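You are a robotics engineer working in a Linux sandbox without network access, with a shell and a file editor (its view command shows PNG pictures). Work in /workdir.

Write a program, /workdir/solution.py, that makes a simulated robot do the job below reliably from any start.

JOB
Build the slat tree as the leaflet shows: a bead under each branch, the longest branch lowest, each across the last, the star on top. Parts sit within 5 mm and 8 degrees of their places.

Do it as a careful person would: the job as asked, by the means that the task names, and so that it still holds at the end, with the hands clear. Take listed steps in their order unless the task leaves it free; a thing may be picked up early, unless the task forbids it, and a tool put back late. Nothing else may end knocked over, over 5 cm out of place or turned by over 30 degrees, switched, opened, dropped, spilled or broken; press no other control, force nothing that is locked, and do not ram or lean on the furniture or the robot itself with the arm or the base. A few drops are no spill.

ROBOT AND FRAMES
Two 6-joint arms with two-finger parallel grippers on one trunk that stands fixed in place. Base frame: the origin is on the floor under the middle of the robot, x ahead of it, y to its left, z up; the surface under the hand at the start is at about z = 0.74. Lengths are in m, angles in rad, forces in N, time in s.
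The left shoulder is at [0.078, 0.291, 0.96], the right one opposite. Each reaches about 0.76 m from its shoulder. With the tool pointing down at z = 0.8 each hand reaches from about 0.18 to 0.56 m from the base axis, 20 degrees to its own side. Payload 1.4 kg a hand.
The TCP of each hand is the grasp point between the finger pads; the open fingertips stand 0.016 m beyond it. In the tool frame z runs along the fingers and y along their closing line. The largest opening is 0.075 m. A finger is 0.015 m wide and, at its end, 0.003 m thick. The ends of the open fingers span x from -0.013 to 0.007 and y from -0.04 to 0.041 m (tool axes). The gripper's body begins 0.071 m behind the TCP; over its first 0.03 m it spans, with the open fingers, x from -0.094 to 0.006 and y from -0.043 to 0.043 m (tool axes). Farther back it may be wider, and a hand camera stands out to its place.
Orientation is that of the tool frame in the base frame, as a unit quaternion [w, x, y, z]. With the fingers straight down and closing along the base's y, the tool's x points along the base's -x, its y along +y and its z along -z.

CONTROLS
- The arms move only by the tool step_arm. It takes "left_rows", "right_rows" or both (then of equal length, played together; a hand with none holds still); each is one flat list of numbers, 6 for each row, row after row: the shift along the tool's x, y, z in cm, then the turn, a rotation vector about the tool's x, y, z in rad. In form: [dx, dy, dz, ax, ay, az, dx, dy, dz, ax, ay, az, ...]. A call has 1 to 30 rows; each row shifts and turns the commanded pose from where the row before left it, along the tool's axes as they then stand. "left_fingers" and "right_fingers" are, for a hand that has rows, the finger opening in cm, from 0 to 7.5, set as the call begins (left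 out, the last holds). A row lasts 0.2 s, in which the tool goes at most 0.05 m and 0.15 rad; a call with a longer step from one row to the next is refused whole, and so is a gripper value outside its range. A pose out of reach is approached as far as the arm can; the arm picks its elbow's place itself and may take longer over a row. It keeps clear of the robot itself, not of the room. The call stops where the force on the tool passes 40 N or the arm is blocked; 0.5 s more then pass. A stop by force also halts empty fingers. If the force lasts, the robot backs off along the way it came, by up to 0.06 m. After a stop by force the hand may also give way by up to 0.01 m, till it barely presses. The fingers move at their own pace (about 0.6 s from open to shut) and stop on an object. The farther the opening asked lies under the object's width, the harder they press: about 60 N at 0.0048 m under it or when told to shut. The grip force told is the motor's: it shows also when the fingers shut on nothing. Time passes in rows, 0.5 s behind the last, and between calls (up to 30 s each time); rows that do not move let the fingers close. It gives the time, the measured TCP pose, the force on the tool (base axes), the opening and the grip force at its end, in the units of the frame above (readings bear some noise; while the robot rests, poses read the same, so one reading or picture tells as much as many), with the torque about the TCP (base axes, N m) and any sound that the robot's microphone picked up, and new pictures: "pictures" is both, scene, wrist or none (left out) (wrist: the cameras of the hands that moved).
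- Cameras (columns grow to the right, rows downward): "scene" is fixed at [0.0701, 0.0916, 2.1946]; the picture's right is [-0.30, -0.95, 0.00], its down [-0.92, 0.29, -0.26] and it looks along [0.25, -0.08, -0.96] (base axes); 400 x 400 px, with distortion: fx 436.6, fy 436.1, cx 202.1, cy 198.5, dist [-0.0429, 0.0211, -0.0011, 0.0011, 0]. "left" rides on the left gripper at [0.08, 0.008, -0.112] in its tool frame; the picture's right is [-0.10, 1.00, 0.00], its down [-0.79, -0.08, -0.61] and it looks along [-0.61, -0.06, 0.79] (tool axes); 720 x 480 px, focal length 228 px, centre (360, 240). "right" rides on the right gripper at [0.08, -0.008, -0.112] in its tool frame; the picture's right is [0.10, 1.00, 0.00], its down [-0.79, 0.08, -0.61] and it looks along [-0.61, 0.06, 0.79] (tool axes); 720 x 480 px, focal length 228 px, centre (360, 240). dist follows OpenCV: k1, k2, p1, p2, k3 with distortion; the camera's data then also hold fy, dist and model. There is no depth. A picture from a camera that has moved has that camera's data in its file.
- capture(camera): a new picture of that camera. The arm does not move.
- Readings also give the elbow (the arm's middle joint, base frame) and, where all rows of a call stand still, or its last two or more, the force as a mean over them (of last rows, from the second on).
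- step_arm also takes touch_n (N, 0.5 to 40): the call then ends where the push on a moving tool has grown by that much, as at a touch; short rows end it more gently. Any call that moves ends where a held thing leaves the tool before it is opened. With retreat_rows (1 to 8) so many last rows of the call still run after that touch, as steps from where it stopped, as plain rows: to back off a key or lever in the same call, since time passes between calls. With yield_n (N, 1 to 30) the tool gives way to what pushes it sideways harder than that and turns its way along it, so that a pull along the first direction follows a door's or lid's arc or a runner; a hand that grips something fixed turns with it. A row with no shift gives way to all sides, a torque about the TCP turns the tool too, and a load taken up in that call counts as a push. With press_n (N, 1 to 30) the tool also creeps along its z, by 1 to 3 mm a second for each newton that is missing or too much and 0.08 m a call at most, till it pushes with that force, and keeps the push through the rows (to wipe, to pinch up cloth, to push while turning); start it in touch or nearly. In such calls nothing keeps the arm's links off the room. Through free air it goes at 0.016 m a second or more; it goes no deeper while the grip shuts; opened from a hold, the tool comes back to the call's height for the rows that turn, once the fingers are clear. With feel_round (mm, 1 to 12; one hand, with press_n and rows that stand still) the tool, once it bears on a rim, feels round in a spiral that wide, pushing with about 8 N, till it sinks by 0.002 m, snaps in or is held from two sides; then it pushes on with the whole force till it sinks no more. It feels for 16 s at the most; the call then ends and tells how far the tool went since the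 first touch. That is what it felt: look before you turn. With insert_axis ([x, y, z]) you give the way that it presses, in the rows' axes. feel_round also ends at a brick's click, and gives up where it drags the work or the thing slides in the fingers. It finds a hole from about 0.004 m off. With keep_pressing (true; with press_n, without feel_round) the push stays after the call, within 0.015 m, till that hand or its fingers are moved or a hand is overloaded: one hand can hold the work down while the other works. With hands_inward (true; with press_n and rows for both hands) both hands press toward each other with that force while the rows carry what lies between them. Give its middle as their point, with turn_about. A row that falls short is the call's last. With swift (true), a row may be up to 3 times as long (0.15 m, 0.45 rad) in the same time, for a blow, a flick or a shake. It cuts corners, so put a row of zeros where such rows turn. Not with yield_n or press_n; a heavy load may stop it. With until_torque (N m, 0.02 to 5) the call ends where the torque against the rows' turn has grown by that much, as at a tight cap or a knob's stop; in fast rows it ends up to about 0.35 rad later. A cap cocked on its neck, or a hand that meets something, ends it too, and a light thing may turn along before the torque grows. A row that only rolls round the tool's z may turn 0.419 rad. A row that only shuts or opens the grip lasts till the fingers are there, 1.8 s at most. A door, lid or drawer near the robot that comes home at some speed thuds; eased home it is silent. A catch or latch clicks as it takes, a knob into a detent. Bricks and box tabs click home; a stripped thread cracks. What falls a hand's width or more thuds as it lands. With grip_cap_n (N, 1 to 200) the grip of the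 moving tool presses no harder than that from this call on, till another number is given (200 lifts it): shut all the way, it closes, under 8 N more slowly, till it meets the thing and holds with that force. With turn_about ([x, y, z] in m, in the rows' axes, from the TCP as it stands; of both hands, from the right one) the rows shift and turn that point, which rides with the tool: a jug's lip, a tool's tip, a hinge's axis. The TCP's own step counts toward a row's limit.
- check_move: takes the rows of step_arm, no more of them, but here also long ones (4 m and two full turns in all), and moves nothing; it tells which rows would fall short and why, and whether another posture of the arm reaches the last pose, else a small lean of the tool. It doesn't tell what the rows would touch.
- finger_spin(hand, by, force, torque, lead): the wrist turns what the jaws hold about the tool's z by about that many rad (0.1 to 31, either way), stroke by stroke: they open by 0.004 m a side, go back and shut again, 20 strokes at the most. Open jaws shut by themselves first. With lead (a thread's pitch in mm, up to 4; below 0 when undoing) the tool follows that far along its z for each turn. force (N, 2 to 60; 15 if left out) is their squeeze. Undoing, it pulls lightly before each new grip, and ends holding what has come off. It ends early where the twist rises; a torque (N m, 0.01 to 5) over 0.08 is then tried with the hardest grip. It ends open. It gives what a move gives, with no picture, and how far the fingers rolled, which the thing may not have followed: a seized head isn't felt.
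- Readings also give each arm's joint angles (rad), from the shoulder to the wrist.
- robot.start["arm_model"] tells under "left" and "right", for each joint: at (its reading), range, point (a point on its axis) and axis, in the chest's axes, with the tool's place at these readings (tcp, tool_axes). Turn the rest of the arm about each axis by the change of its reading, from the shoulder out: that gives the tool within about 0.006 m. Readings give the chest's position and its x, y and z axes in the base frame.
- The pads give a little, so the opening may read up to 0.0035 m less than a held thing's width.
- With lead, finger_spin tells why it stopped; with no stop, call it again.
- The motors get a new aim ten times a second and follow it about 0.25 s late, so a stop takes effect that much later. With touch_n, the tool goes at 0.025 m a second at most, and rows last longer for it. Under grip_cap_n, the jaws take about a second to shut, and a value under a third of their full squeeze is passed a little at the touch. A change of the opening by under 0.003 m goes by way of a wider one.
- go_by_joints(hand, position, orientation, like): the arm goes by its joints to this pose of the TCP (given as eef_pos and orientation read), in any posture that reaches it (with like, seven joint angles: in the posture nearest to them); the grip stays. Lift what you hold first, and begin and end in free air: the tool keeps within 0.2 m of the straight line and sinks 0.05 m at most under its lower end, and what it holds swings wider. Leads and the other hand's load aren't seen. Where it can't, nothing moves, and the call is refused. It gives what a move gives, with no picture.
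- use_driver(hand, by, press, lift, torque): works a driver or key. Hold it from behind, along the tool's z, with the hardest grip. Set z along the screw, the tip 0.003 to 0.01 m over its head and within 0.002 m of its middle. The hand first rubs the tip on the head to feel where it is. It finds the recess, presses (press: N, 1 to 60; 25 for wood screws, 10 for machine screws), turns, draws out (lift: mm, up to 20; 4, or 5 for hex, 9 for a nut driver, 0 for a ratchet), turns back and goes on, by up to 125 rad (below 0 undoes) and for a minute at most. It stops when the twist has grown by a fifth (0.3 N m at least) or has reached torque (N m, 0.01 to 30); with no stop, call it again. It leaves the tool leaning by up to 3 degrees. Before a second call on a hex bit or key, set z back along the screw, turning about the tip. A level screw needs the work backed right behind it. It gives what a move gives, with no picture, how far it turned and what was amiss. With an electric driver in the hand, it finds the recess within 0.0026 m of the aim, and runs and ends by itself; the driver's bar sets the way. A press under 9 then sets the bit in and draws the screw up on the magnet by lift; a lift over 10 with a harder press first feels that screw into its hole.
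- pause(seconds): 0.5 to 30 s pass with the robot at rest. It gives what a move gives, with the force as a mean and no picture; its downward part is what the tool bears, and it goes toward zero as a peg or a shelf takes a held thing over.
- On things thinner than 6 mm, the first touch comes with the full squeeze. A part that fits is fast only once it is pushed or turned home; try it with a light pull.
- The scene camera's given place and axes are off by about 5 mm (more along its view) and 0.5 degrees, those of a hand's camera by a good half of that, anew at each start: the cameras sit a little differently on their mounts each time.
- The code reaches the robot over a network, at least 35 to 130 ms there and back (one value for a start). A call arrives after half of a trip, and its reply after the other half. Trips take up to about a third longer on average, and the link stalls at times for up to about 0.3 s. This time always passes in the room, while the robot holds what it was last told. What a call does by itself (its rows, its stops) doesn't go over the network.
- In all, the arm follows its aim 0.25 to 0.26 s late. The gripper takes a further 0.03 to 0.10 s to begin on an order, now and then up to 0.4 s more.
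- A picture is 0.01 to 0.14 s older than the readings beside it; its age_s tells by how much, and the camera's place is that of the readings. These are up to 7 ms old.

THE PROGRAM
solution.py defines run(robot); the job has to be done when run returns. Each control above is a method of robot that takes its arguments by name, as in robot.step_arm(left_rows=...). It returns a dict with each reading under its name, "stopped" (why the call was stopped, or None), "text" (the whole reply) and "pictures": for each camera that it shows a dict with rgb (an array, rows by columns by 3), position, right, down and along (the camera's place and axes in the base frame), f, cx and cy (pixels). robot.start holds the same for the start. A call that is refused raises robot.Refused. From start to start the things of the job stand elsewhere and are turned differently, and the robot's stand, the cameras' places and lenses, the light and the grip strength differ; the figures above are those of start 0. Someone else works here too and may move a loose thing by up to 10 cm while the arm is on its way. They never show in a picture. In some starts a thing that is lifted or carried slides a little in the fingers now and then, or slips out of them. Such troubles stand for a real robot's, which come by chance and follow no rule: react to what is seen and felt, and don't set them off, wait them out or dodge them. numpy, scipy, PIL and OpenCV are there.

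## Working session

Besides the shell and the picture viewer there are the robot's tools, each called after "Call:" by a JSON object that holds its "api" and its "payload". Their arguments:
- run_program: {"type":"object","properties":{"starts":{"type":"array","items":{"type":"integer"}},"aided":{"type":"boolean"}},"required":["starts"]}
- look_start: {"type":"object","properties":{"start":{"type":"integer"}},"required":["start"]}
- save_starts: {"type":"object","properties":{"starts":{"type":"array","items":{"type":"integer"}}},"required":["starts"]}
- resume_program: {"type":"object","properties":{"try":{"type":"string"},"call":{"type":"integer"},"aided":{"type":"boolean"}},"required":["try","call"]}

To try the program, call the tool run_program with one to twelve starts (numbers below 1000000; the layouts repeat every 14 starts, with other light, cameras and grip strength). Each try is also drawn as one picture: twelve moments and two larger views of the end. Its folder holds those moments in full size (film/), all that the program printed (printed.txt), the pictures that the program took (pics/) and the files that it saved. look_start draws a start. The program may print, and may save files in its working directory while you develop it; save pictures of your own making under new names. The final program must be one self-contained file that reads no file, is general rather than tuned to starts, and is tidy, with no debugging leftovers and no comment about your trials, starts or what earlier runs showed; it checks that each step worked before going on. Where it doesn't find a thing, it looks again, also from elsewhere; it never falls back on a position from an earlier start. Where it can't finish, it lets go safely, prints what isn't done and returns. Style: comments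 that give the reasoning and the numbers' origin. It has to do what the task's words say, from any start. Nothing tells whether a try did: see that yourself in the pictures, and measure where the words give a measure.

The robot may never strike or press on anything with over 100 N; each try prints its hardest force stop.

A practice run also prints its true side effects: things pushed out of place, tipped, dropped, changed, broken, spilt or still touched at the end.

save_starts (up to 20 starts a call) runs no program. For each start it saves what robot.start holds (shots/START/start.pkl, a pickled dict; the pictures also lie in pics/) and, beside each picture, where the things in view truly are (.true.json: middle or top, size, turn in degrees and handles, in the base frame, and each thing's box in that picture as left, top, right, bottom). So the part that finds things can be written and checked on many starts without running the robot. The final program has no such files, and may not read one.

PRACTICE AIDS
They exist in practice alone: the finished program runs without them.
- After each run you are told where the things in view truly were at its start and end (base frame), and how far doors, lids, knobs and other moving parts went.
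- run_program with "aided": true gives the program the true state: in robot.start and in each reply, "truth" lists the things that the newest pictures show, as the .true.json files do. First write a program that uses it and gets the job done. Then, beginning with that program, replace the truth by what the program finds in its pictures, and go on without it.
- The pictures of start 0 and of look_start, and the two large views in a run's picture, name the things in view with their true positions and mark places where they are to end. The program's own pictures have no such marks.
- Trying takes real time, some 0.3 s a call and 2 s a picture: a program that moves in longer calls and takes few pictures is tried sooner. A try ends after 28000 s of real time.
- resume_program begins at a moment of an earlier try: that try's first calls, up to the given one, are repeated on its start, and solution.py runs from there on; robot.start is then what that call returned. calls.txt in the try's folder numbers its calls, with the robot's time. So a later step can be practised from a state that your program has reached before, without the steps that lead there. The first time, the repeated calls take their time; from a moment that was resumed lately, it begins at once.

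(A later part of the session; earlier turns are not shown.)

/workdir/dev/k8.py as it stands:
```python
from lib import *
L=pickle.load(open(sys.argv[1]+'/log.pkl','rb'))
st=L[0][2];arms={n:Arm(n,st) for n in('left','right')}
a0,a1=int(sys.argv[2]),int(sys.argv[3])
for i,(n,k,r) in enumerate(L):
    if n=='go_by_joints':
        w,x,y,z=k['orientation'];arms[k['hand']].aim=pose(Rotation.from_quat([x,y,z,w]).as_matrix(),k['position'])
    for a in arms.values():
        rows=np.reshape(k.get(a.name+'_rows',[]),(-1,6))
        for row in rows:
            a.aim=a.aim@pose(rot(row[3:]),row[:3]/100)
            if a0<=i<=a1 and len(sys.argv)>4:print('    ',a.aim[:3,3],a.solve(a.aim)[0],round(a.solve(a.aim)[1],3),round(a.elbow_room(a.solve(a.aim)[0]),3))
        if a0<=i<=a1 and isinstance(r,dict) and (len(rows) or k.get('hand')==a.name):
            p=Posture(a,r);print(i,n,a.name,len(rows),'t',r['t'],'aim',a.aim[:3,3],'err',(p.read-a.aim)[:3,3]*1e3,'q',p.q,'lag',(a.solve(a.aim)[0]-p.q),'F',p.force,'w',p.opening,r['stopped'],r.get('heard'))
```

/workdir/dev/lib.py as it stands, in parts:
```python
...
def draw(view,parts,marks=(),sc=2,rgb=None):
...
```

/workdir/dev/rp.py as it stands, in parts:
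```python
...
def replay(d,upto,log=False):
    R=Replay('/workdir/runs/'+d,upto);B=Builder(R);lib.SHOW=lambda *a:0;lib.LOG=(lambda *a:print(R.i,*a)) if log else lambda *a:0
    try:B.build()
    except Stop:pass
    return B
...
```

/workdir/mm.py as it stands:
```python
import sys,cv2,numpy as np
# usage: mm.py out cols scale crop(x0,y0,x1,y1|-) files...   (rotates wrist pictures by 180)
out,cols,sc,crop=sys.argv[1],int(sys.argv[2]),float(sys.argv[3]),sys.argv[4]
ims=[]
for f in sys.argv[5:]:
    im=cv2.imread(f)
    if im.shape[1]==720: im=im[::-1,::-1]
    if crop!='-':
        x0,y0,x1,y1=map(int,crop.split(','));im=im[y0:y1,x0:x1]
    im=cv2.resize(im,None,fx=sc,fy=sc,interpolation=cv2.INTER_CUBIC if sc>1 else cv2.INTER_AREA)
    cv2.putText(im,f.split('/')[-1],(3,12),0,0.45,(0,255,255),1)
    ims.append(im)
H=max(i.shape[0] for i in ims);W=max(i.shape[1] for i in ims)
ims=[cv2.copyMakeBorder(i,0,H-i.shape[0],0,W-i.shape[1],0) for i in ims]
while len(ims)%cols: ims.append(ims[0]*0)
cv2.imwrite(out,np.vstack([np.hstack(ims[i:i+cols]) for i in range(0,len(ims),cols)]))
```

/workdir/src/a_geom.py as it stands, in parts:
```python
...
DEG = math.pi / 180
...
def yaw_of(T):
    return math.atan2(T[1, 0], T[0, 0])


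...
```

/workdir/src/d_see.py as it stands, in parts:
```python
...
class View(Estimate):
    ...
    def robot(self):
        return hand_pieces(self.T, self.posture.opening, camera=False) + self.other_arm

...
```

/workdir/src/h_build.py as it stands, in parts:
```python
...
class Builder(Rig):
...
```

```bash
cd /workdir/runs/017_start22 && sed -n 313,342p log.txt | cut -c1-200; ls | grep show_04[4-8]; python3 /workdir/mm.py /tmp/m.png 4 0.7 - show_044[6-9]* show_04[5-7]*; cd /workdir/dev; python3 k8.py ../runs/017_start22 456 474
```

```text
[444 91s] push 70 mm branch left
[448 92s] before branch 0.92/38 d[0.5 0.3 0. ] tilt 0.0/0 yaw 106.9/-74 z0.746
[449 92s] settle [-0.21  1.58 -1.77]
[450 92s] settle [-0.25  0.07 -1.3 ]
[451 92s] tip down [ 0.35  0.26 -1.21] [-1.4  0.1  2.9]
[452 92s] pulled [-2.69  1.59 -0.71] [-4.9 -0.6  1.5] goal [343.9  459.74 746.13] 106.4038
[456 92s] sighted 70 mm branch 0.8605 True [337.76 457.07 746.46] 90.7393 [0. 0. 1.]
[456 92s] search 
[456 92s] take 70 mm branch left -15.0 1.6564
[459 92s] before branch 0.84/67 d[ 0.4 -1.5  0.3] tilt 0.0/0 yaw 89.8/-91 z0.746
[460 92s] settle [ 0.06  1.02 -2.17]
[461 92s] settle [ 1.01  0.43 -1.15]
[462 93s] width 0.0262 0.024
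[464 93s] held branch 0.68/82 d[-0.7  0.  -1.3] tilt 5.8/4 yaw 90.3/-90 z0.783
[464 93s] in hand 1 [-0.8   1.44  4.85] [-2.83 -1.07 -0.63]
[464 94s] put 70 mm branch 1.145
[468 94s] held branch 0.68/80 d[-1.2 -2.7 -4. ] tilt 6.8/3 yaw -108.3/72 z0.781
[468 94s] in hand 1 [-2.02 -0.28  2.1 ] [-3.72  0.21 -1.62]
[471 94s] MISHAP an arm fell short of its way
[472 94s] HEARD thud
[472 94s] held branch 0.02/103 d[-8.3 16.8  0.8] tilt 5.9/0 yaw -107.4/108 z0.746
[472 94s] in hand 27 [10.39  3.57  8.81] [-7.98 14.34  3.28]
[472 95s] put 70 mm branch 0.8943
[475 96s] held branch 0.00/101 d[ 60.8 -99.5  39.5] tilt 0.4/0 yaw 37.1/108 z0.746
[475 96s] in hand 27 [0. 0. 0.] [0. 0. 0.]
[478 96s] take 70 mm branch right 47.0 0.6603
[484 96s] before branch 0.00/66 d[  55.1 -105.6    0. ] tilt 0.0/0 yaw 37.1/108 z0.746
[484 96s] MISHAP the 70 mm branch is no longer where it was
[489 97s] search 
[494 97s] sighted 70 mm branch 0.9576 True [315.85 190.55 745.88] 108.0088 [0. 0. 1.]
show_0440_tree.jpg
show_0444_tree.jpg
show_0448_before.jpg
show_0456_search.jpg
show_0459_before.jpg
show_0464_held.jpg
show_0468_held.jpg
show_0472_held.jpg
show_0475_held.jpg
show_0484_before.jpg
show_0489_search.jpg
456 step_arm left 1 t 947.5 aim [0.346 0.412 0.909] err [ 0.432  3.221 -2.819] q [-0.35   0.129  1.967  0.899  1.853  1.015] lag [ 0.008 -0.003 -0.008  0.018 -0.002 -0.001] F [ 3.6  0.  -0.9] w 0.0753 None None
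457 step_arm left 10 t 950.9 aim [0.34  0.442 0.804] err [-1.071  0.922 -1.198] q [-0.693  0.639  1.809  0.898  1.356  0.871] lag [-0.002 -0.001 -0.001  0.    -0.014 -0.009] F [-3.7 -4.9  2.7] w 0.0753 None None
458 step_arm left 4 t 952.5 aim [0.34  0.442 0.804] err [-0.671  1.422 -1.698] q [-0.696  0.644  1.805  0.9    1.351  0.869] lag [ 0.002 -0.006  0.003 -0.001 -0.008 -0.006] F [-1.4 -3.   0.8] w 0.0462 None None
459 step_arm left 1 t 953.2 aim [0.34  0.442 0.804] err [-0.671  1.422 -1.698] q [-0.696  0.644  1.805  0.9    1.351  0.869] lag [ 0.002 -0.006  0.003 -0.001 -0.008 -0.006] F [-1.9 -3.4  1.1] w 0.0462 None None
460 step_arm left 8 t 955.4 aim [0.341 0.435 0.766] err [-0.711  1.979 -0.428] q [-0.679  0.722  1.851  0.768  1.35   0.868] lag [ 0.004 -0.003  0.005 -0.003 -0.005 -0.001] F [-1.  -2.3  2. ] w 0.0462 None None
461 step_arm left 2 t 956.4 aim [0.34  0.434 0.77 ] err [ 0.617  2.006 -3.249] q [-0.676  0.717  1.853  0.767  1.35   0.869] lag [ 0.002 -0.01   0.004  0.01  -0.002  0.005] F [ 3.   4.  -3.5] w 0.0462 None None
462 step_arm left 4 t 962.5 aim [0.34  0.434 0.77 ] err [ 0.017  1.406 -2.649] q [-0.675  0.716  1.852  0.773  1.351  0.869] lag [ 0.001 -0.009  0.005  0.004 -0.004  0.005] F [ 0.4  0.4 -1.5] w 0.0262 None None
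463 step_arm left 9 t 964.9 aim [0.339 0.442 0.811] err [-4.769  3.363 -7.287] q [-0.692  0.638  1.801  0.918  1.388  0.87 ] lag [ 0.003 -0.015 -0.003  0.006 -0.033 -0.019] F [ 0.8  0.2 -6.9] w 0.0262 None None
464 step_arm left 1 t 965.7 aim [0.339 0.442 0.811] err [-4.469  3.463 -6.887] q [-0.692  0.638  1.8    0.92   1.388  0.87 ] lag [ 0.003 -0.015 -0.001  0.004 -0.033 -0.019] F [ 0.9 -1.6 -7.2] w 0.0262 None None
465 step_arm left 10 t 969.7 aim [0.314 0.403 0.812] err [-3.821  6.302 -5.647] q [-0.589  0.566  1.914  0.891  1.414  0.532] lag [ 0.002 -0.011  0.001  0.008 -0.048 -0.021] F [ 5.3  3.2 -5.1] w 0.0263 None None
466 step_arm left 29 t 976.0 aim [0.359 0.268 0.829] err [ 8.075  0.781 -3.476] q [ 0.208  0.414  1.97   0.75   1.593 -0.731] lag [ 0.003 -0.008 -0.001  0.041 -0.012 -0.017] F [ 5.8 -0.7 -5.2] w 0.026 None None
467 step_arm left 17 t 980.0 aim [0.338 0.21  0.801] err [ 4.816 -7.827 -5.954] q [ 0.589  0.488  2.077  0.691  1.779 -1.307] lag [ 0.003 -0.004 -0.003  0.053  0.029 -0.023] F [-2.3  2.8 -1.5] w 0.026 None None
468 step_arm left 1 t 980.8 aim [0.338 0.21  0.801] err [ 4.916 -8.127 -5.654] q [ 0.592  0.489  2.076  0.693  1.782 -1.309] lag [ 0.001 -0.005 -0.002  0.051  0.026 -0.021] F [ 1.7 -0.9 -2.8] w 0.026 None None
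469 step_arm left 10 t 983.4 aim [0.342 0.218 0.764] err [ 4.202 -6.345 -2.703] q [ 0.555  0.622  2.046  0.653  1.774 -1.362] lag [ 0.     0.003 -0.002  0.036  0.021 -0.015] F [-3.2 -0.4  6.6] w 0.026 None None
470 step_arm left 4 t 985.0 aim [0.342 0.218 0.764] err [-24.098   9.055   3.097] q [ 0.554  0.627  2.05   0.782  1.76  -1.348] lag [ 0.002 -0.002 -0.006 -0.093  0.035 -0.029] F [-6.2  0.6  4.6] w 0.0469 None None
471 go_by_joints left 0 t 985.8 aim [0.318 0.227 0.767] err [-9.5  1.3  1. ] q [ 0.555  0.628  2.051  0.815  1.737 -1.335] lag [-0.001 -0.002 -0.001 -0.033  0.023 -0.013] F [-4.9  1.4  1.6] w 0.0467 None None
472 step_arm left 1 t 986.5 aim [0.318 0.227 0.767] err [-3.   0.  -0.1] q [ 0.555  0.627  2.052  0.788  1.752 -1.339] lag [-0.001 -0.    -0.002 -0.006  0.007 -0.009] F [-1.8  1.   1.2] w 0.0464 None thud
473 step_arm left 27 t 993.8 aim [0.351 0.144 0.824] err [ 0.524  1.695 -1.435] q [0.381 0.565 1.764 0.86  1.454 0.352] lag [-0.001 -0.003  0.     0.002 -0.01   0.013] F [ 6.5 -2.3 -1.7] w 0.0464 None None
474 step_arm left 13 t 997.0 aim [0.361 0.079 0.809] err [-0.545  2.437 -0.051] q [0.388 0.695 1.689 0.832 1.244 0.994] lag [ 0.     0.002  0.    -0.006 -0.011  0.011] F [2.  0.4 1.4] w 0.0464 None None
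```

View /tmp/m.png

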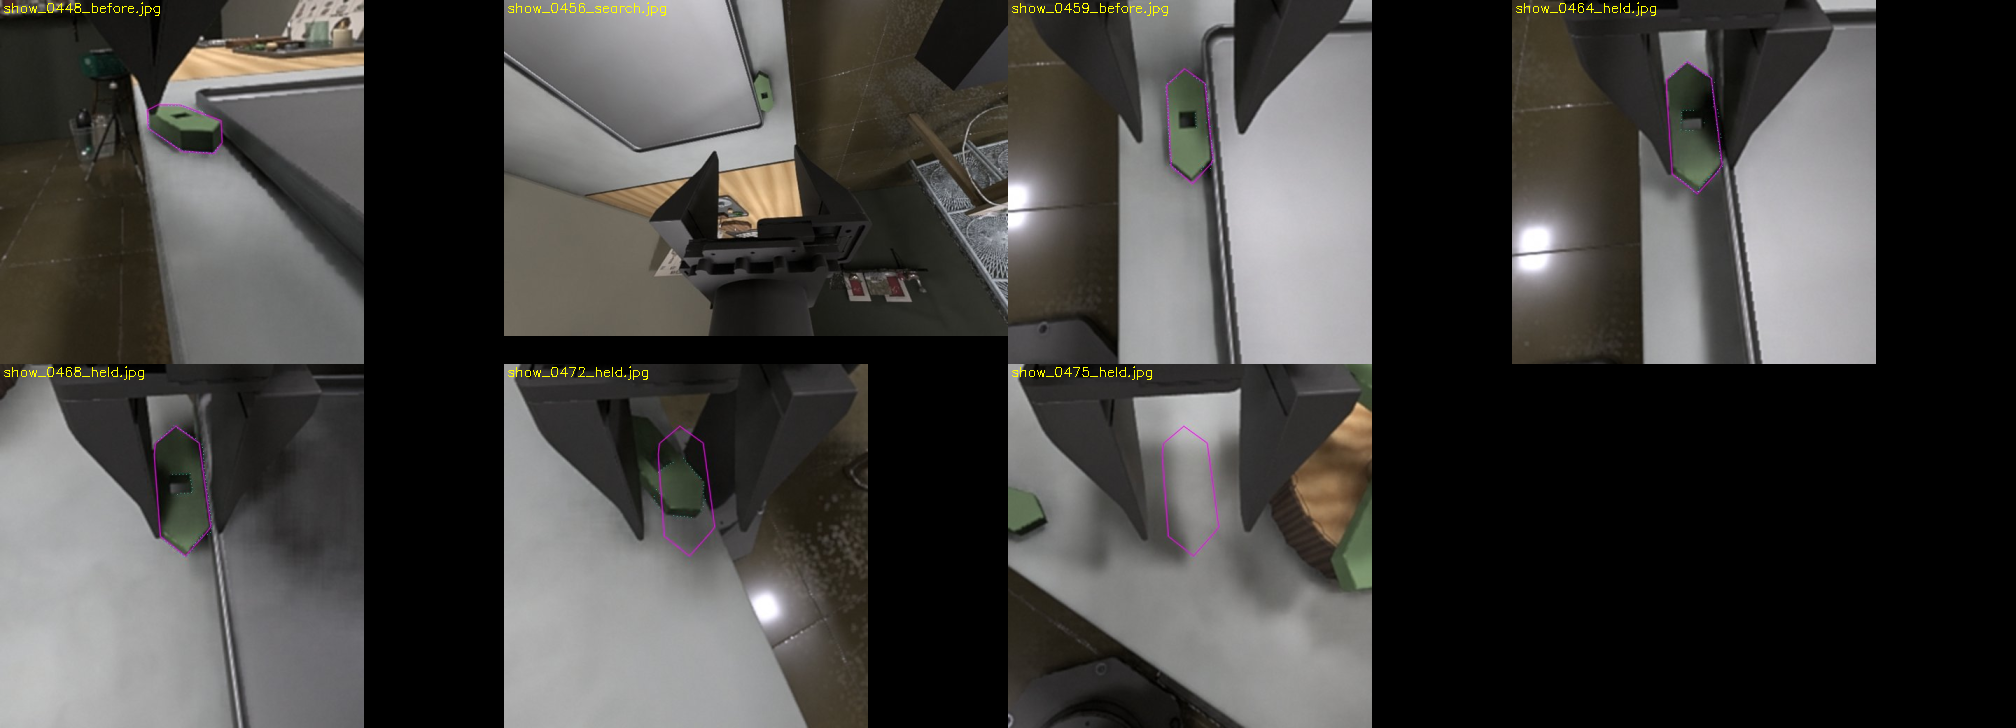

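```bash
cd /workdir/runs/017_start22 && ls | grep "show_01[789]"; python3 /workdir/mm.py /tmp/m.png 3 0.8 - show_017[2-9]* show_018*; cd /workdir/dev; python3 k8.py ../runs/017_start22 171 178;  cd ../runs/017_start20;  grep -n "HEARD\|MISHAP\|push\|pulled\|tip down\|GONE\|sighted\| take \| put \|width" log.txt | cut -c1-200; cat ../0{09,1}*/log.txt | grep width | awk '{print $5, $4}' | sort | uniq -c | awk '{printf "%s:%s x%s, ",$2,$3,$1}'
```

```text
show_0170_tree.jpg
show_0173_before.jpg
show_0180_search.jpg
show_0183_before.jpg
show_0188_held.jpg
show_0191_held.jpg
171 step_arm left 18 t 366.7 aim [0.601 0.427 0.778] err [-1.304  0.155  1.192] q [-0.28   0.856  1.595 -0.063  1.357 -0.208] lag [ 0.003  0.005 -0.001 -0.009  0.009  0.011] F [-1.5 -0.3  3.7] w 0.0751 None None
172 step_arm left 4 t 368.6 aim [0.601 0.427 0.778] err [0.096 0.155 1.492] q [-0.279  0.859  1.589 -0.062  1.357 -0.207] lag [ 0.002  0.002  0.005 -0.01   0.009  0.011] F [-4.  -1.   1.8] w 0.0 None None
173 step_arm left 1 t 369.4 aim [0.601 0.427 0.778] err [0.096 0.255 1.492] q [-0.28   0.859  1.588 -0.062  1.357 -0.207] lag [ 0.002  0.002  0.005 -0.01   0.009  0.011] F [-4.2 -0.3  1.1] w 0.0 None None
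174 step_arm left 3 t 370.6 aim [0.604 0.428 0.769] err [-2.405 -0.191  0.497] q [-0.28   0.884  1.586 -0.084  1.357 -0.207] lag [ 0.002  0.006 -0.004 -0.01   0.007  0.01 ] F [-6.5 -1.2  3.4] w 0.0 None None
175 step_arm left 7 t 372.6 aim [0.604 0.427 0.76 ] err [-0.605  0.503  2.319] q [-0.278  0.907  1.586 -0.117  1.358 -0.205] lag [ 0.002  0.007 -0.004 -0.003  0.005  0.008] F [-6.8 -0.4  3.7] w 0.0 None None
176 step_arm left 14 t 375.9 aim [0.559 0.426 0.762] err [4.682 1.653 2.405] q [-0.307  0.788  1.834 -0.264  1.329 -0.229] lag [ 0.    -0.003  0.004  0.021 -0.002 -0.007] F [ 6.4  1.5 -1.9] w 0.0 None None
177 step_arm left 7 t 377.9 aim [0.564 0.428 0.787] err [ 0.387  1.551 -1.581] q [-0.311  0.736  1.826 -0.208  1.325 -0.228] lag [ 0.002 -0.006  0.     0.009 -0.003 -0.008] F [ 0.4 -0.2 -4.6] w 0.0 None None
178 step_arm left 9 t 380.4 aim [0.519 0.415 0.909] err [ 2.891  1.273 -2.385] q [-0.259  0.697  1.168  0.959  1.468 -0.255] lag [ 0.004 -0.005 -0.002  0.017  0.007 -0.003] F [-0.8 -0.8 -2.8] w 0.0 None None
1:[24 17s] take trunk right -28.0 0.8564
5:[30 17s] width 0.0089 0.01
19:[46 23s] take bead left 36.0 1.4078
22:[55 23s] width 0.0259 0.027
25:[57 28s] put bead 0.893
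28:[63 30s] take bead left 58.0 0.67
32:[70 30s] width 0.0238 0.027
50:[92 32s] take 180 mm branch left 42.0 1.1326
54:[99 32s] width 0.0227 0.024
74:[122 34s] take bead right 47.0 0.6791
77:[127 34s] width 0.0254 0.027
97:[150 37s] push 158 mm branch left
103:[160 37s] tip down [0.73 0.43 3.2 ] [-11.   -1.6   4.6]
104:[161 37s] pulled [ 6.88 -3.08  3.61] [ 4.6 -1.1  0.8] goal [688.95 428.88 746.4 ] 58.129
105:[165 37s] sighted 158 mm branch 0.9686 True [696.42 422.07 746.05] 58.6661 [0. 0. 1.]
107:[165 38s] push 158 mm branch left
110:[170 38s] tip down [0.48 0.63 3.02] [-5.4 -1.2  4. ]
111:[171 38s] pulled [5.59 1.62 4.48] [11.4  2.5 -2.8] goal [675.81 417.05 746.05] 58.6661
112:[175 39s] sighted 158 mm branch 0.9661 True [681.43 420.96 746.45] 59.2308 [0. 0. 1.]
114:[175 39s] take 158 mm branch left 47.0 1.3492
118:[181 39s] width 0.0228 0.024
134:[201 41s] take bead right 47.0 0.6042
137:[206 42s] width 0.0267 0.027
142:[213 42s] MISHAP the trunk is no longer where it was
145:[214 44s] put bead 0.8155
148:[221 45s] take bead left 47.0 0.5969
152:[230 46s] width 0.0251 0.027
157:[238 46s] MISHAP the trunk is no longer where it was
162:[243 47s] MISHAP the trunk is no longer where it was
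167:[247 47s] MISHAP the trunk is no longer where it was
172:[251 47s] MISHAP the trunk is no longer where it was
177:[255 48s] MISHAP the trunk is no longer where it was
0.01:0.0085 x1, 0.01:0.0087 x2, 0.01:0.0088 x3, 0.01:0.0089 x4, 0.01:0.009 x4, 0.01:0.0091 x2, 0.01:0.0093 x1, 0.014:0.013 x2, 0.014:0.0131 x3, 0.014:0.0132 x1, 0.024:0.0224 x2, 0.024:0.0226 x5, 0.024:0.0227 x13, 0.024:0.0228 x20, 0.024:0.0229 x21, 0.024:0.023 x11, 0.024:0.0231 x7, 0.024:0.0232 x1, 0.024:0.0233 x1, 0.024:0.0262 x1, 0.027:0.0003 x1, 0.027:0.0236 x2, 0.027:0.0238 x6, 0.027:0.0239 x11, 0.027:0.024 x9, 0.027:0.0241 x4, 0.027:0.0242 x2, 0.027:0.0243 x5, 0.027:0.0248 x3, 0.027:0.0249 x1, 0.027:0.025 x1, 0.027:0.0251 x2, 0.027:0.0252 x4, 0.027:0.0253 x9, 0.027:0.0254 x3, 0.027:0.0255 x5, 0.027:0.0256 x6, 0.027:0.0257 x9, 0.027:0.0258 x3, 0.027:0.0259 x3, 0.027:0.0266 x1, 0.027:0.0267 x1, 0.055:0.0535 x1, 0.055:0.0537 x1, 0.055:0.054 x1, 
```

View /tmp/m.png

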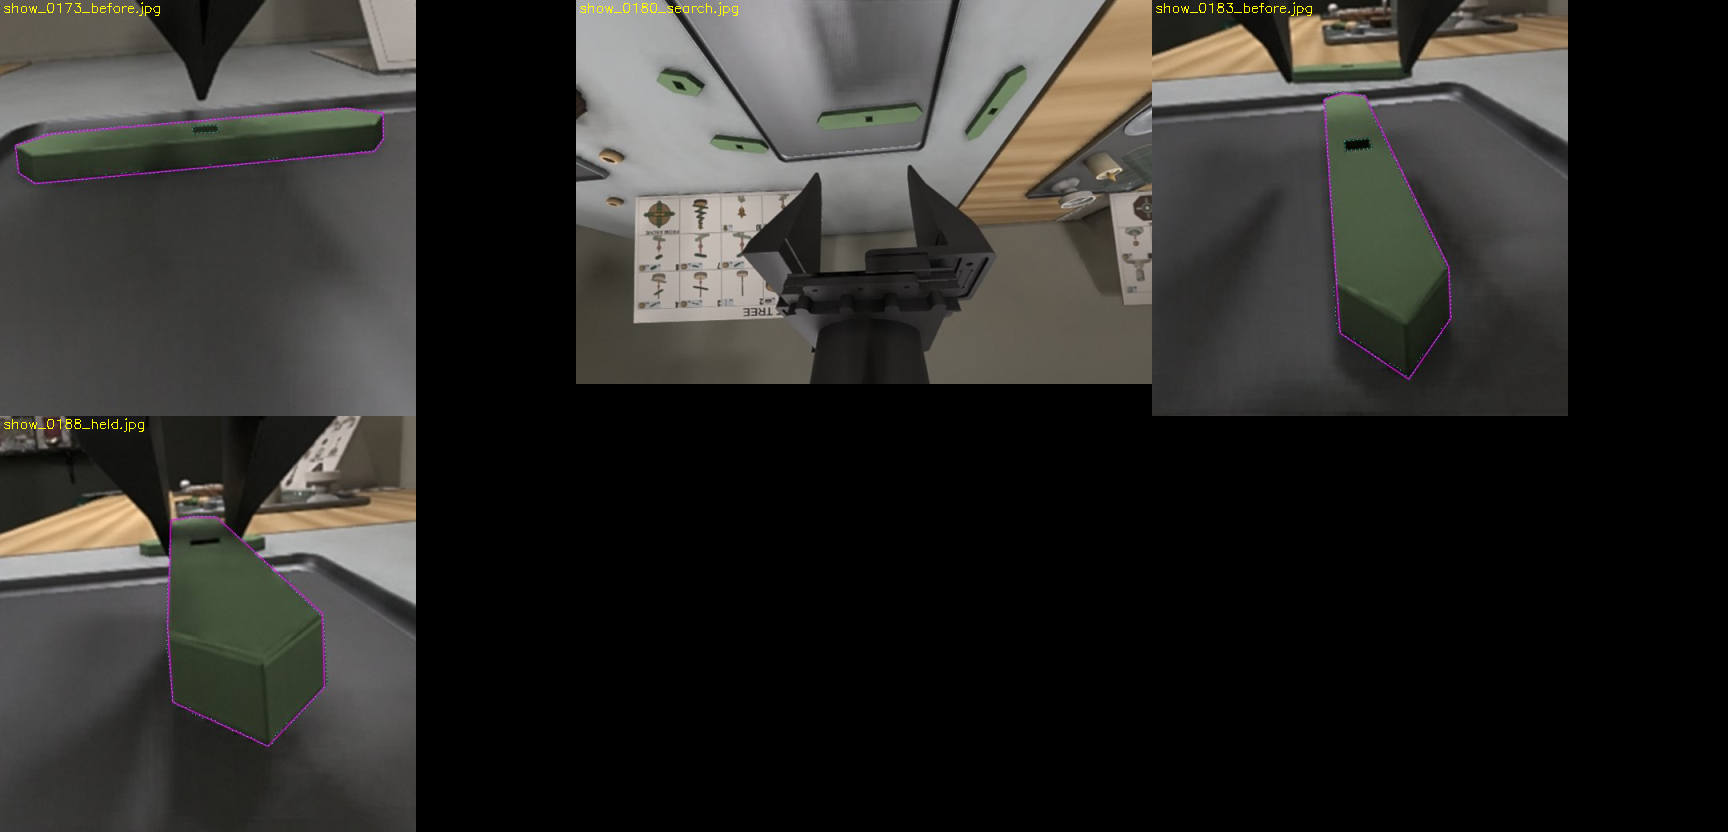

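View /workdir/runs/017_start20/film.png

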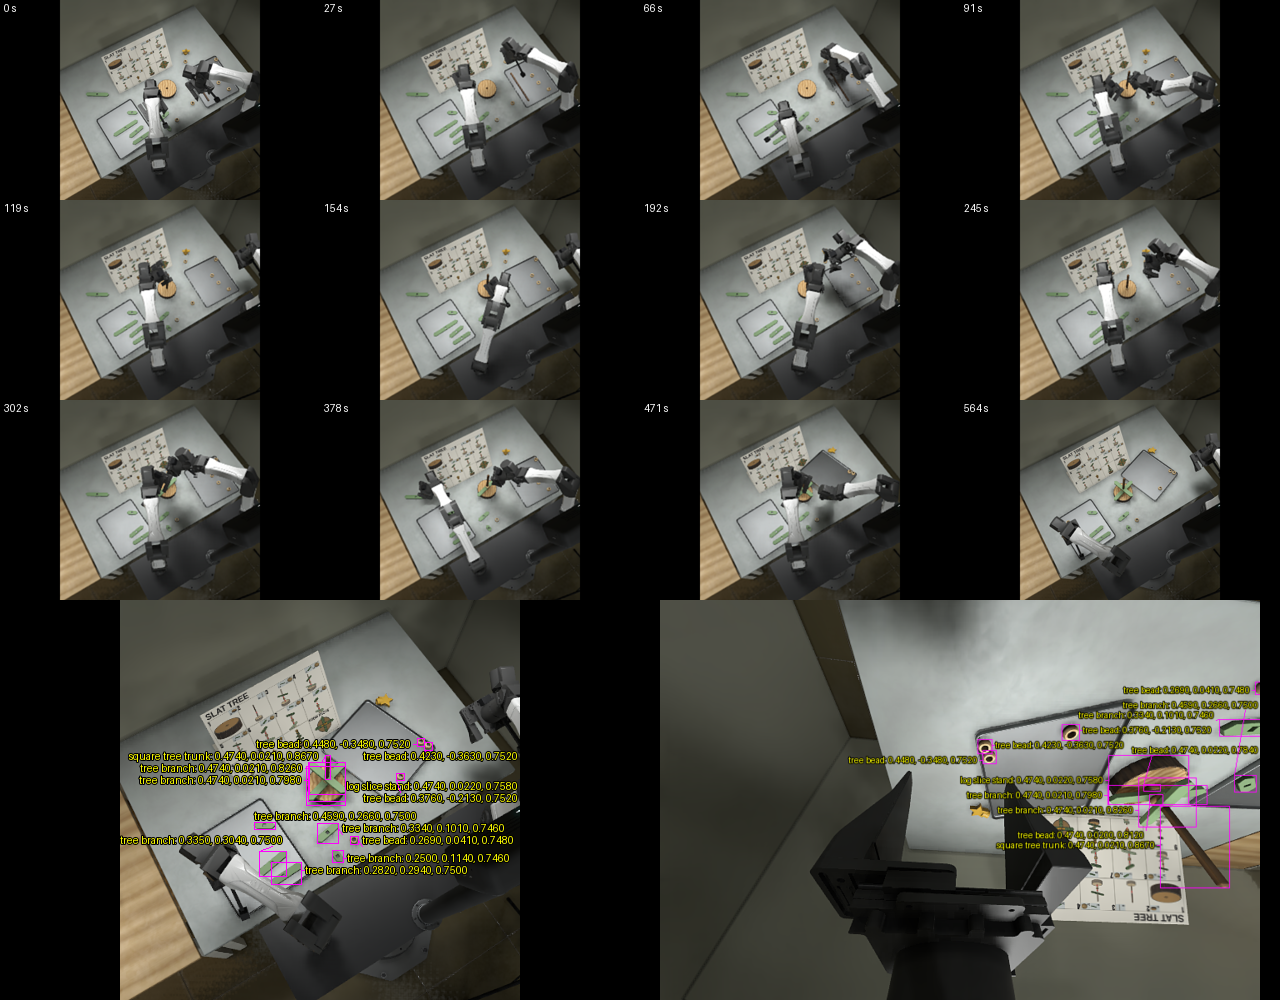

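```bash
cd /workdir/runs/017_start20 && python3 /workdir/mm.py /tmp/m.png 3 0.8 - show_020[2-9]* show_021[0-4]*; sed -n 134,146p log.txt; cd /workdir/dev; python3 k8.py ../runs/017_start20 201 213; grep -l "width 0.0266" ../runs/*/log.txt; cat rp.py
```

```text
[201 41s] take bead right 47.0 0.6042
[204 42s] before bead 0.76/48 d[ 0.1 -0.8 -0.1] tilt 0.0/0 yaw 178.1/26 z0.752
[205 42s] settle [ 0.94  1.29 -0.02]
[206 42s] width 0.0267 0.027
[208 42s] held bead 0.78/41 d[-1.5 -1.4  1.1] tilt 3.7/2 yaw 178.9/35 z0.781
[208 42s] in hand 1 [-5.08 -1.52  2.71] [ 1.15  2.2  -1.29]
[208 42s] mount bead 0.2633
[213 42s] tree stand 0.00/0 d[  7.7 -32.9   0.3] tilt 0.0/0 yaw -165.9/-162 z0.758 | trunk 0.12/253 d[  6.9 -29.1   0.3] tilt 2.4/2 yaw 14.1/-72 z0.867 | bead 0.76/68 d[-0.1  1.9  0.3] tilt 18.6/22 yaw -135.8/83 z1.01
[213 42s] MISHAP the trunk is no longer where it was
[214 42s] held bead 0.79/53 d[ 0.3  3.1 -0. ] tilt 22.4/22 yaw -135.4/83 z1.01
[214 42s] in hand 1 [-0.57  0.21  1.13] [-2.69  0.09  2.81]
[214 44s] put bead 0.8155
[218 44s] held bead 0.84/35 d[-0.2  2.3  0.4] tilt 5.9/2 yaw 175.8/37 z0.782
201 step_arm left 1 t 426.4 aim [ 0.391 -0.036  0.875] err [-1.029  0.095 -2.879] q [0.986 0.578 1.635 0.526 2.346 1.049] lag [ 0.    -0.002 -0.007  0.007  0.008  0.006] F [ 2.2 -1.6 -2.8] w 0.0357 None None
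201 step_arm right 1 t 426.4 aim [ 0.435 -0.202  1.083] err [ 2.394  0.083 -0.667] q [-0.07   0.238  1.355  1.29   0.512 -1.364] lag [-0.004 -0.006  0.008  0.008 -0.01  -0.014] F [-0.7 -0.3 -0.5] w 0.0746 None None
202 step_arm right 15 t 431.2 aim [ 0.471 -0.45   0.805] err [0.437 3.34  1.204] q [-0.472  0.473  2.214 -0.3    1.093 -0.535] lag [-0.005  0.004  0.009 -0.025  0.007  0.006] F [-0.4  0.1  4.2] w 0.0746 None None
203 step_arm right 4 t 432.9 aim [ 0.471 -0.45   0.805] err [1.337 2.54  0.904] q [-0.472  0.476  2.215 -0.31   1.094 -0.535] lag [-0.005  0.001  0.008 -0.015  0.006  0.006] F [ 0.3 -0.2  3.6] w 0.0485 None None
204 step_arm right 1 t 433.7 aim [ 0.471 -0.45   0.805] err [1.237 2.54  0.804] q [-0.472  0.476  2.215 -0.312  1.095 -0.533] lag [-0.005  0.001  0.007 -0.013  0.005  0.004] F [-0.2 -0.1  4. ] w 0.0485 None None
205 step_arm right 8 t 436.0 aim [ 0.491 -0.445  0.774] err [0.43  1.911 0.8  ] q [-0.437  0.616  2.159 -0.404  1.12  -0.506] lag [-0.005  0.003  0.01  -0.025  0.     0.005] F [-1.  -0.8  2.7] w 0.0485 None None
206 step_arm right 4 t 442.2 aim [ 0.491 -0.445  0.774] err [ 4.33  -0.489  3.3  ] q [-0.436  0.617  2.162 -0.438  1.129 -0.489] lag [-0.005  0.002  0.006  0.008 -0.009 -0.012] F [ 0.3 -0.2  3.9] w 0.0267 None None
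207 step_arm right 8 t 444.5 aim [ 0.47  -0.447  0.807] err [ 1.75  -1.335 -1.976] q [-0.472  0.477  2.211 -0.303  1.101 -0.536] lag [-0.005 -0.009  0.009  0.    -0.019 -0.011] F [ 5.4 -2.1 -5.2] w 0.0267 None None
208 step_arm right 1 t 445.3 aim [ 0.47  -0.447  0.807] err [ 1.65  -1.235 -2.076] q [-0.472  0.477  2.212 -0.304  1.101 -0.536] lag [-0.005 -0.009  0.008  0.001 -0.02  -0.011] F [ 6.1 -2.4 -6.2] w 0.0267 None None
209 step_arm left 16 t 449.4 aim [0.424 0.076 1.093] err [ 2.199  1.918 -0.395] q [ 0.413  0.083  1.489  0.78   1.106 -0.483] lag [ 0.003  0.001 -0.004  0.008 -0.01  -0.008] F [-0.7 -1.4 -4.5] w 0.0357 None None
210 step_arm left 4 t 451.1 aim [0.424 0.076 1.093] err [ 1.799  2.318 -0.095] q [ 0.411  0.082  1.488  0.783  1.1   -0.491] lag [ 0.005  0.002 -0.004  0.005 -0.004 -0.001] F [-2.3 -0.7 -4.4] w 0.0746 None None
211 step_arm right 19 t 455.7 aim [ 0.535 -0.145  1.065] err [ 4.035 -0.474 -0.664] q [ 0.237  0.149  1.703  0.201  1.249 -0.369] lag [ 0.001 -0.01   0.004  0.013 -0.003  0.004] F [ 0.4 -1.  -3.3] w 0.0239 None None
212 step_arm right 10 t 458.3 aim [ 0.469 -0.007  1.036] err [4.54  0.345 3.377] q [ 0.53   0.291  1.494  0.463  1.219 -0.328] lag [ 0.001 -0.005  0.013  0.006 -0.006  0.006] F [-6.6 -4.  -3.4] w 0.0239 None None
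213 step_arm left 1 t 459.2 aim [0.424 0.076 1.093] err [1.899 2.718 0.605] q [ 0.41   0.081  1.488  0.783  1.1   -0.492] lag [ 0.007  0.003 -0.003  0.005 -0.003 -0.   ] F [-0.7 -0.4 -3. ] w 0.0746 None None
213 step_arm right 1 t 459.2 aim [ 0.469 -0.007  1.036] err [3.74  0.945 3.277] q [ 0.532  0.291  1.493  0.466  1.22  -0.328] lag [-0.001 -0.005  0.014  0.003 -0.007  0.006] F [-1.8 -2.  -0.6] w 0.0239 None None
../runs/017_start15/log.txt
"""Replay: run the current source against a recorded run's replies (no robot); stops where the calls differ."""
from lib import *
import lib
class Stop(BaseException):pass
class Replay:
    class Refused(Exception):pass
    def __init__(s,d,upto):
        s.L=load(d);s.i=0;s.upto=upto;s.start=s.get(0)
    def get(s,i):
        r=s.L[i][2]
        if isinstance(r,str):raise s.Refused(r)
        s.last=dict(r,pictures={c:pic(p) for c,p in r['pictures'].items()});return s.last
    def __getattr__(s,n):
        def f(**k):
            s.i+=1
            if s.i>s.upto or s.i>=len(s.L):raise Stop
            n0,k0,_=s.L[s.i]
            if n0!=n or set(k)!=set(k0) or any(np.shape(k[a])!=np.shape(k0[a]) or (not isinstance(k[a],str) and not np.allclose(k[a],k0[a],atol=.05)) for a in k):print('DIFFERS at',s.i);raise Stop
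            return s.get(s.i)
        return f
def replay(d,upto,log=False):
    R=Replay('/workdir/runs/'+d,upto);B=Builder(R);lib.SHOW=lambda *a:0;lib.LOG=(lambda *a:print(R.i,*a)) if log else lambda *a:0
    try:B.build()
    except Stop:pass
    return B
if __name__=='__main__':
    B=replay(sys.argv[1],int(sys.argv[2]))
    for a in B.arms:print(a.name,a.errors['zero']/DEG,a.errors['sag']/DEG,a.errors['foot'])
```

View /tmp/m.png

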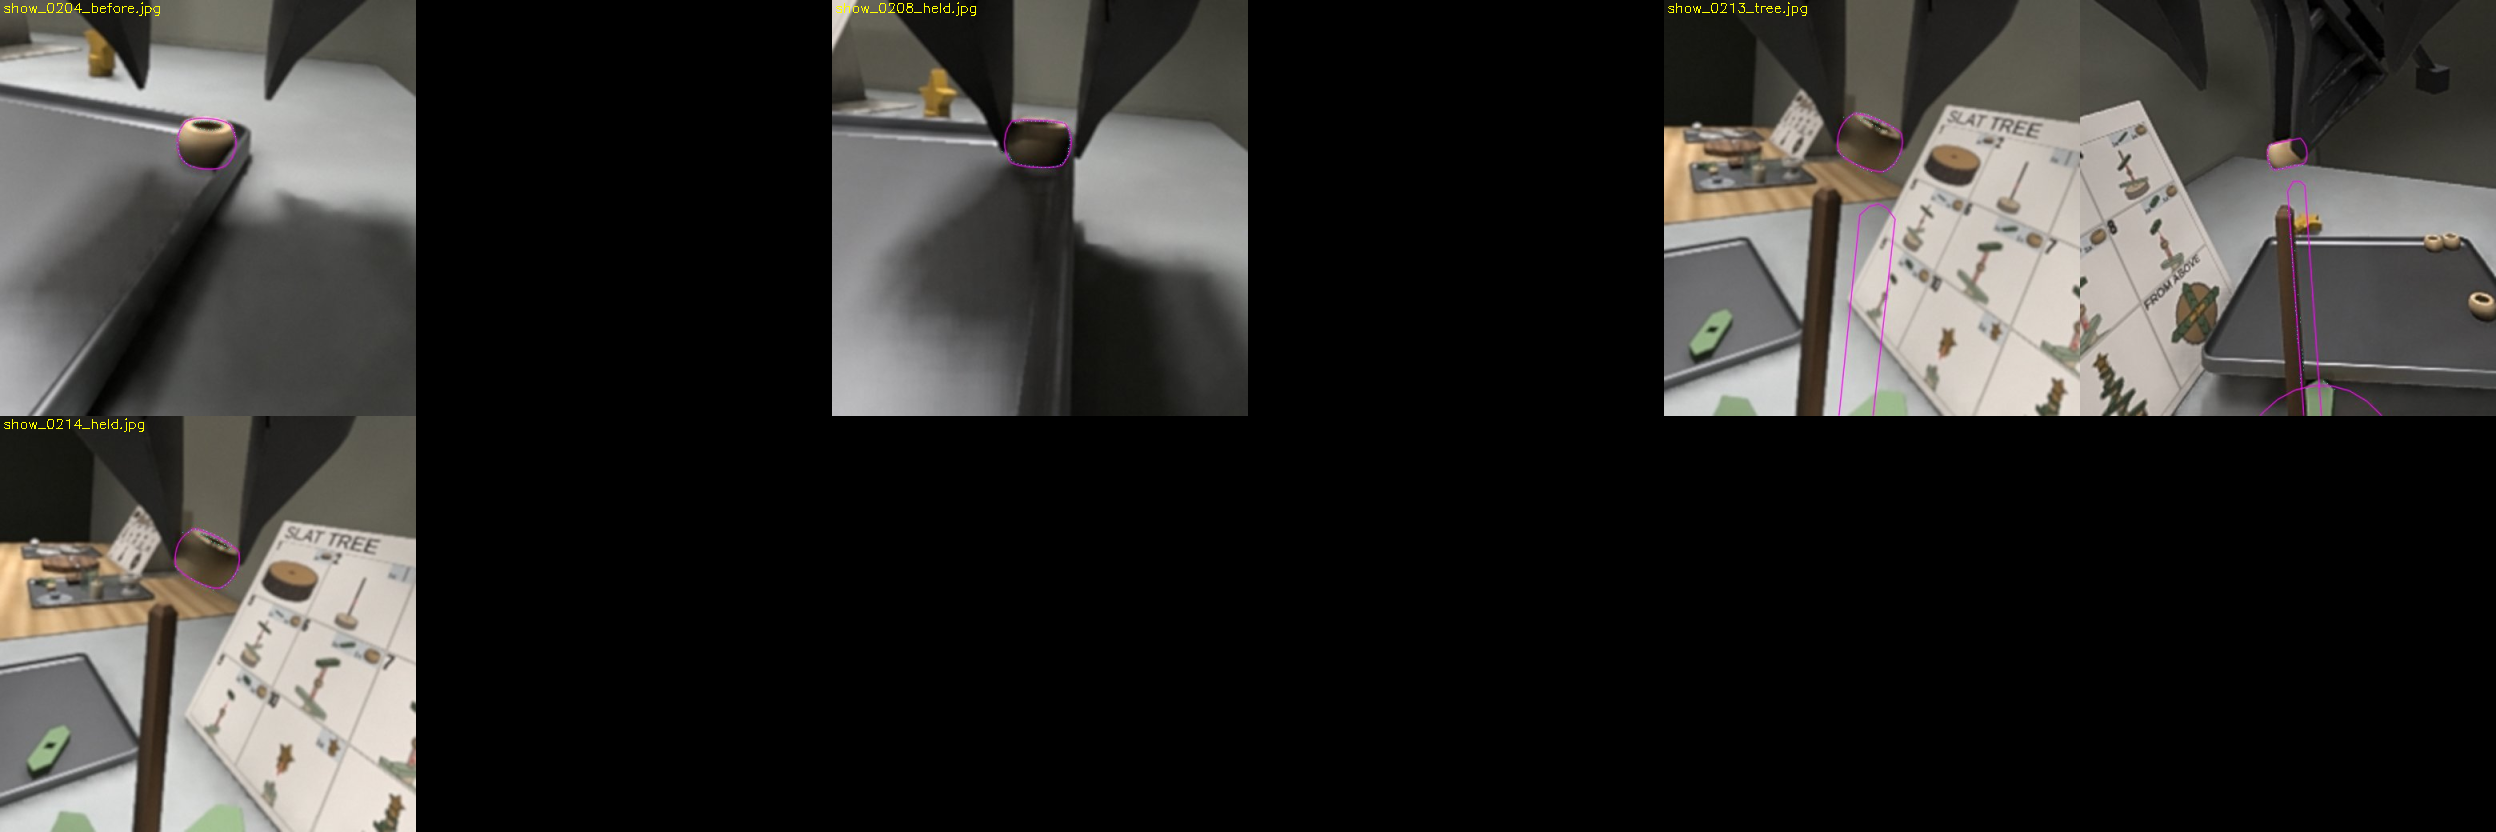

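```bash
cd /workdir/dev
cat > t1.py <<'E'
from rp import *
d=sys.argv[1];calls=list(map(int,sys.argv[2:]))
look=Builder.look
def lk(s,*a):
    V=look(s,*a)
    if s.robot.i in calls:cv2.imwrite(f'/tmp/t_{s.robot.i:04d}.png',draw(V[0],s.scene.fixtures[:2]+s.scene.parts,sc=1))
    return V
Builder.look=lk
B=replay(d,max(calls))
for T in B.scene.trays:print(T[:3,3],yaw_of(T)/DEG)
E
rm -f /tmp/t_*; time python3 t1.py 017_start22 120 173 180 183 380 456; python3 ../mm.py /tmp/m.png 3 0.9 - /tmp/t_*
```

```text
Trying again: the bead did not go on
[ 0.493 -0.245  0.74 ] 0.0
[0.488 0.384 0.74 ] 0.0
real	1m30.380s
user	1m29.717s
sys	0m0.434s
```

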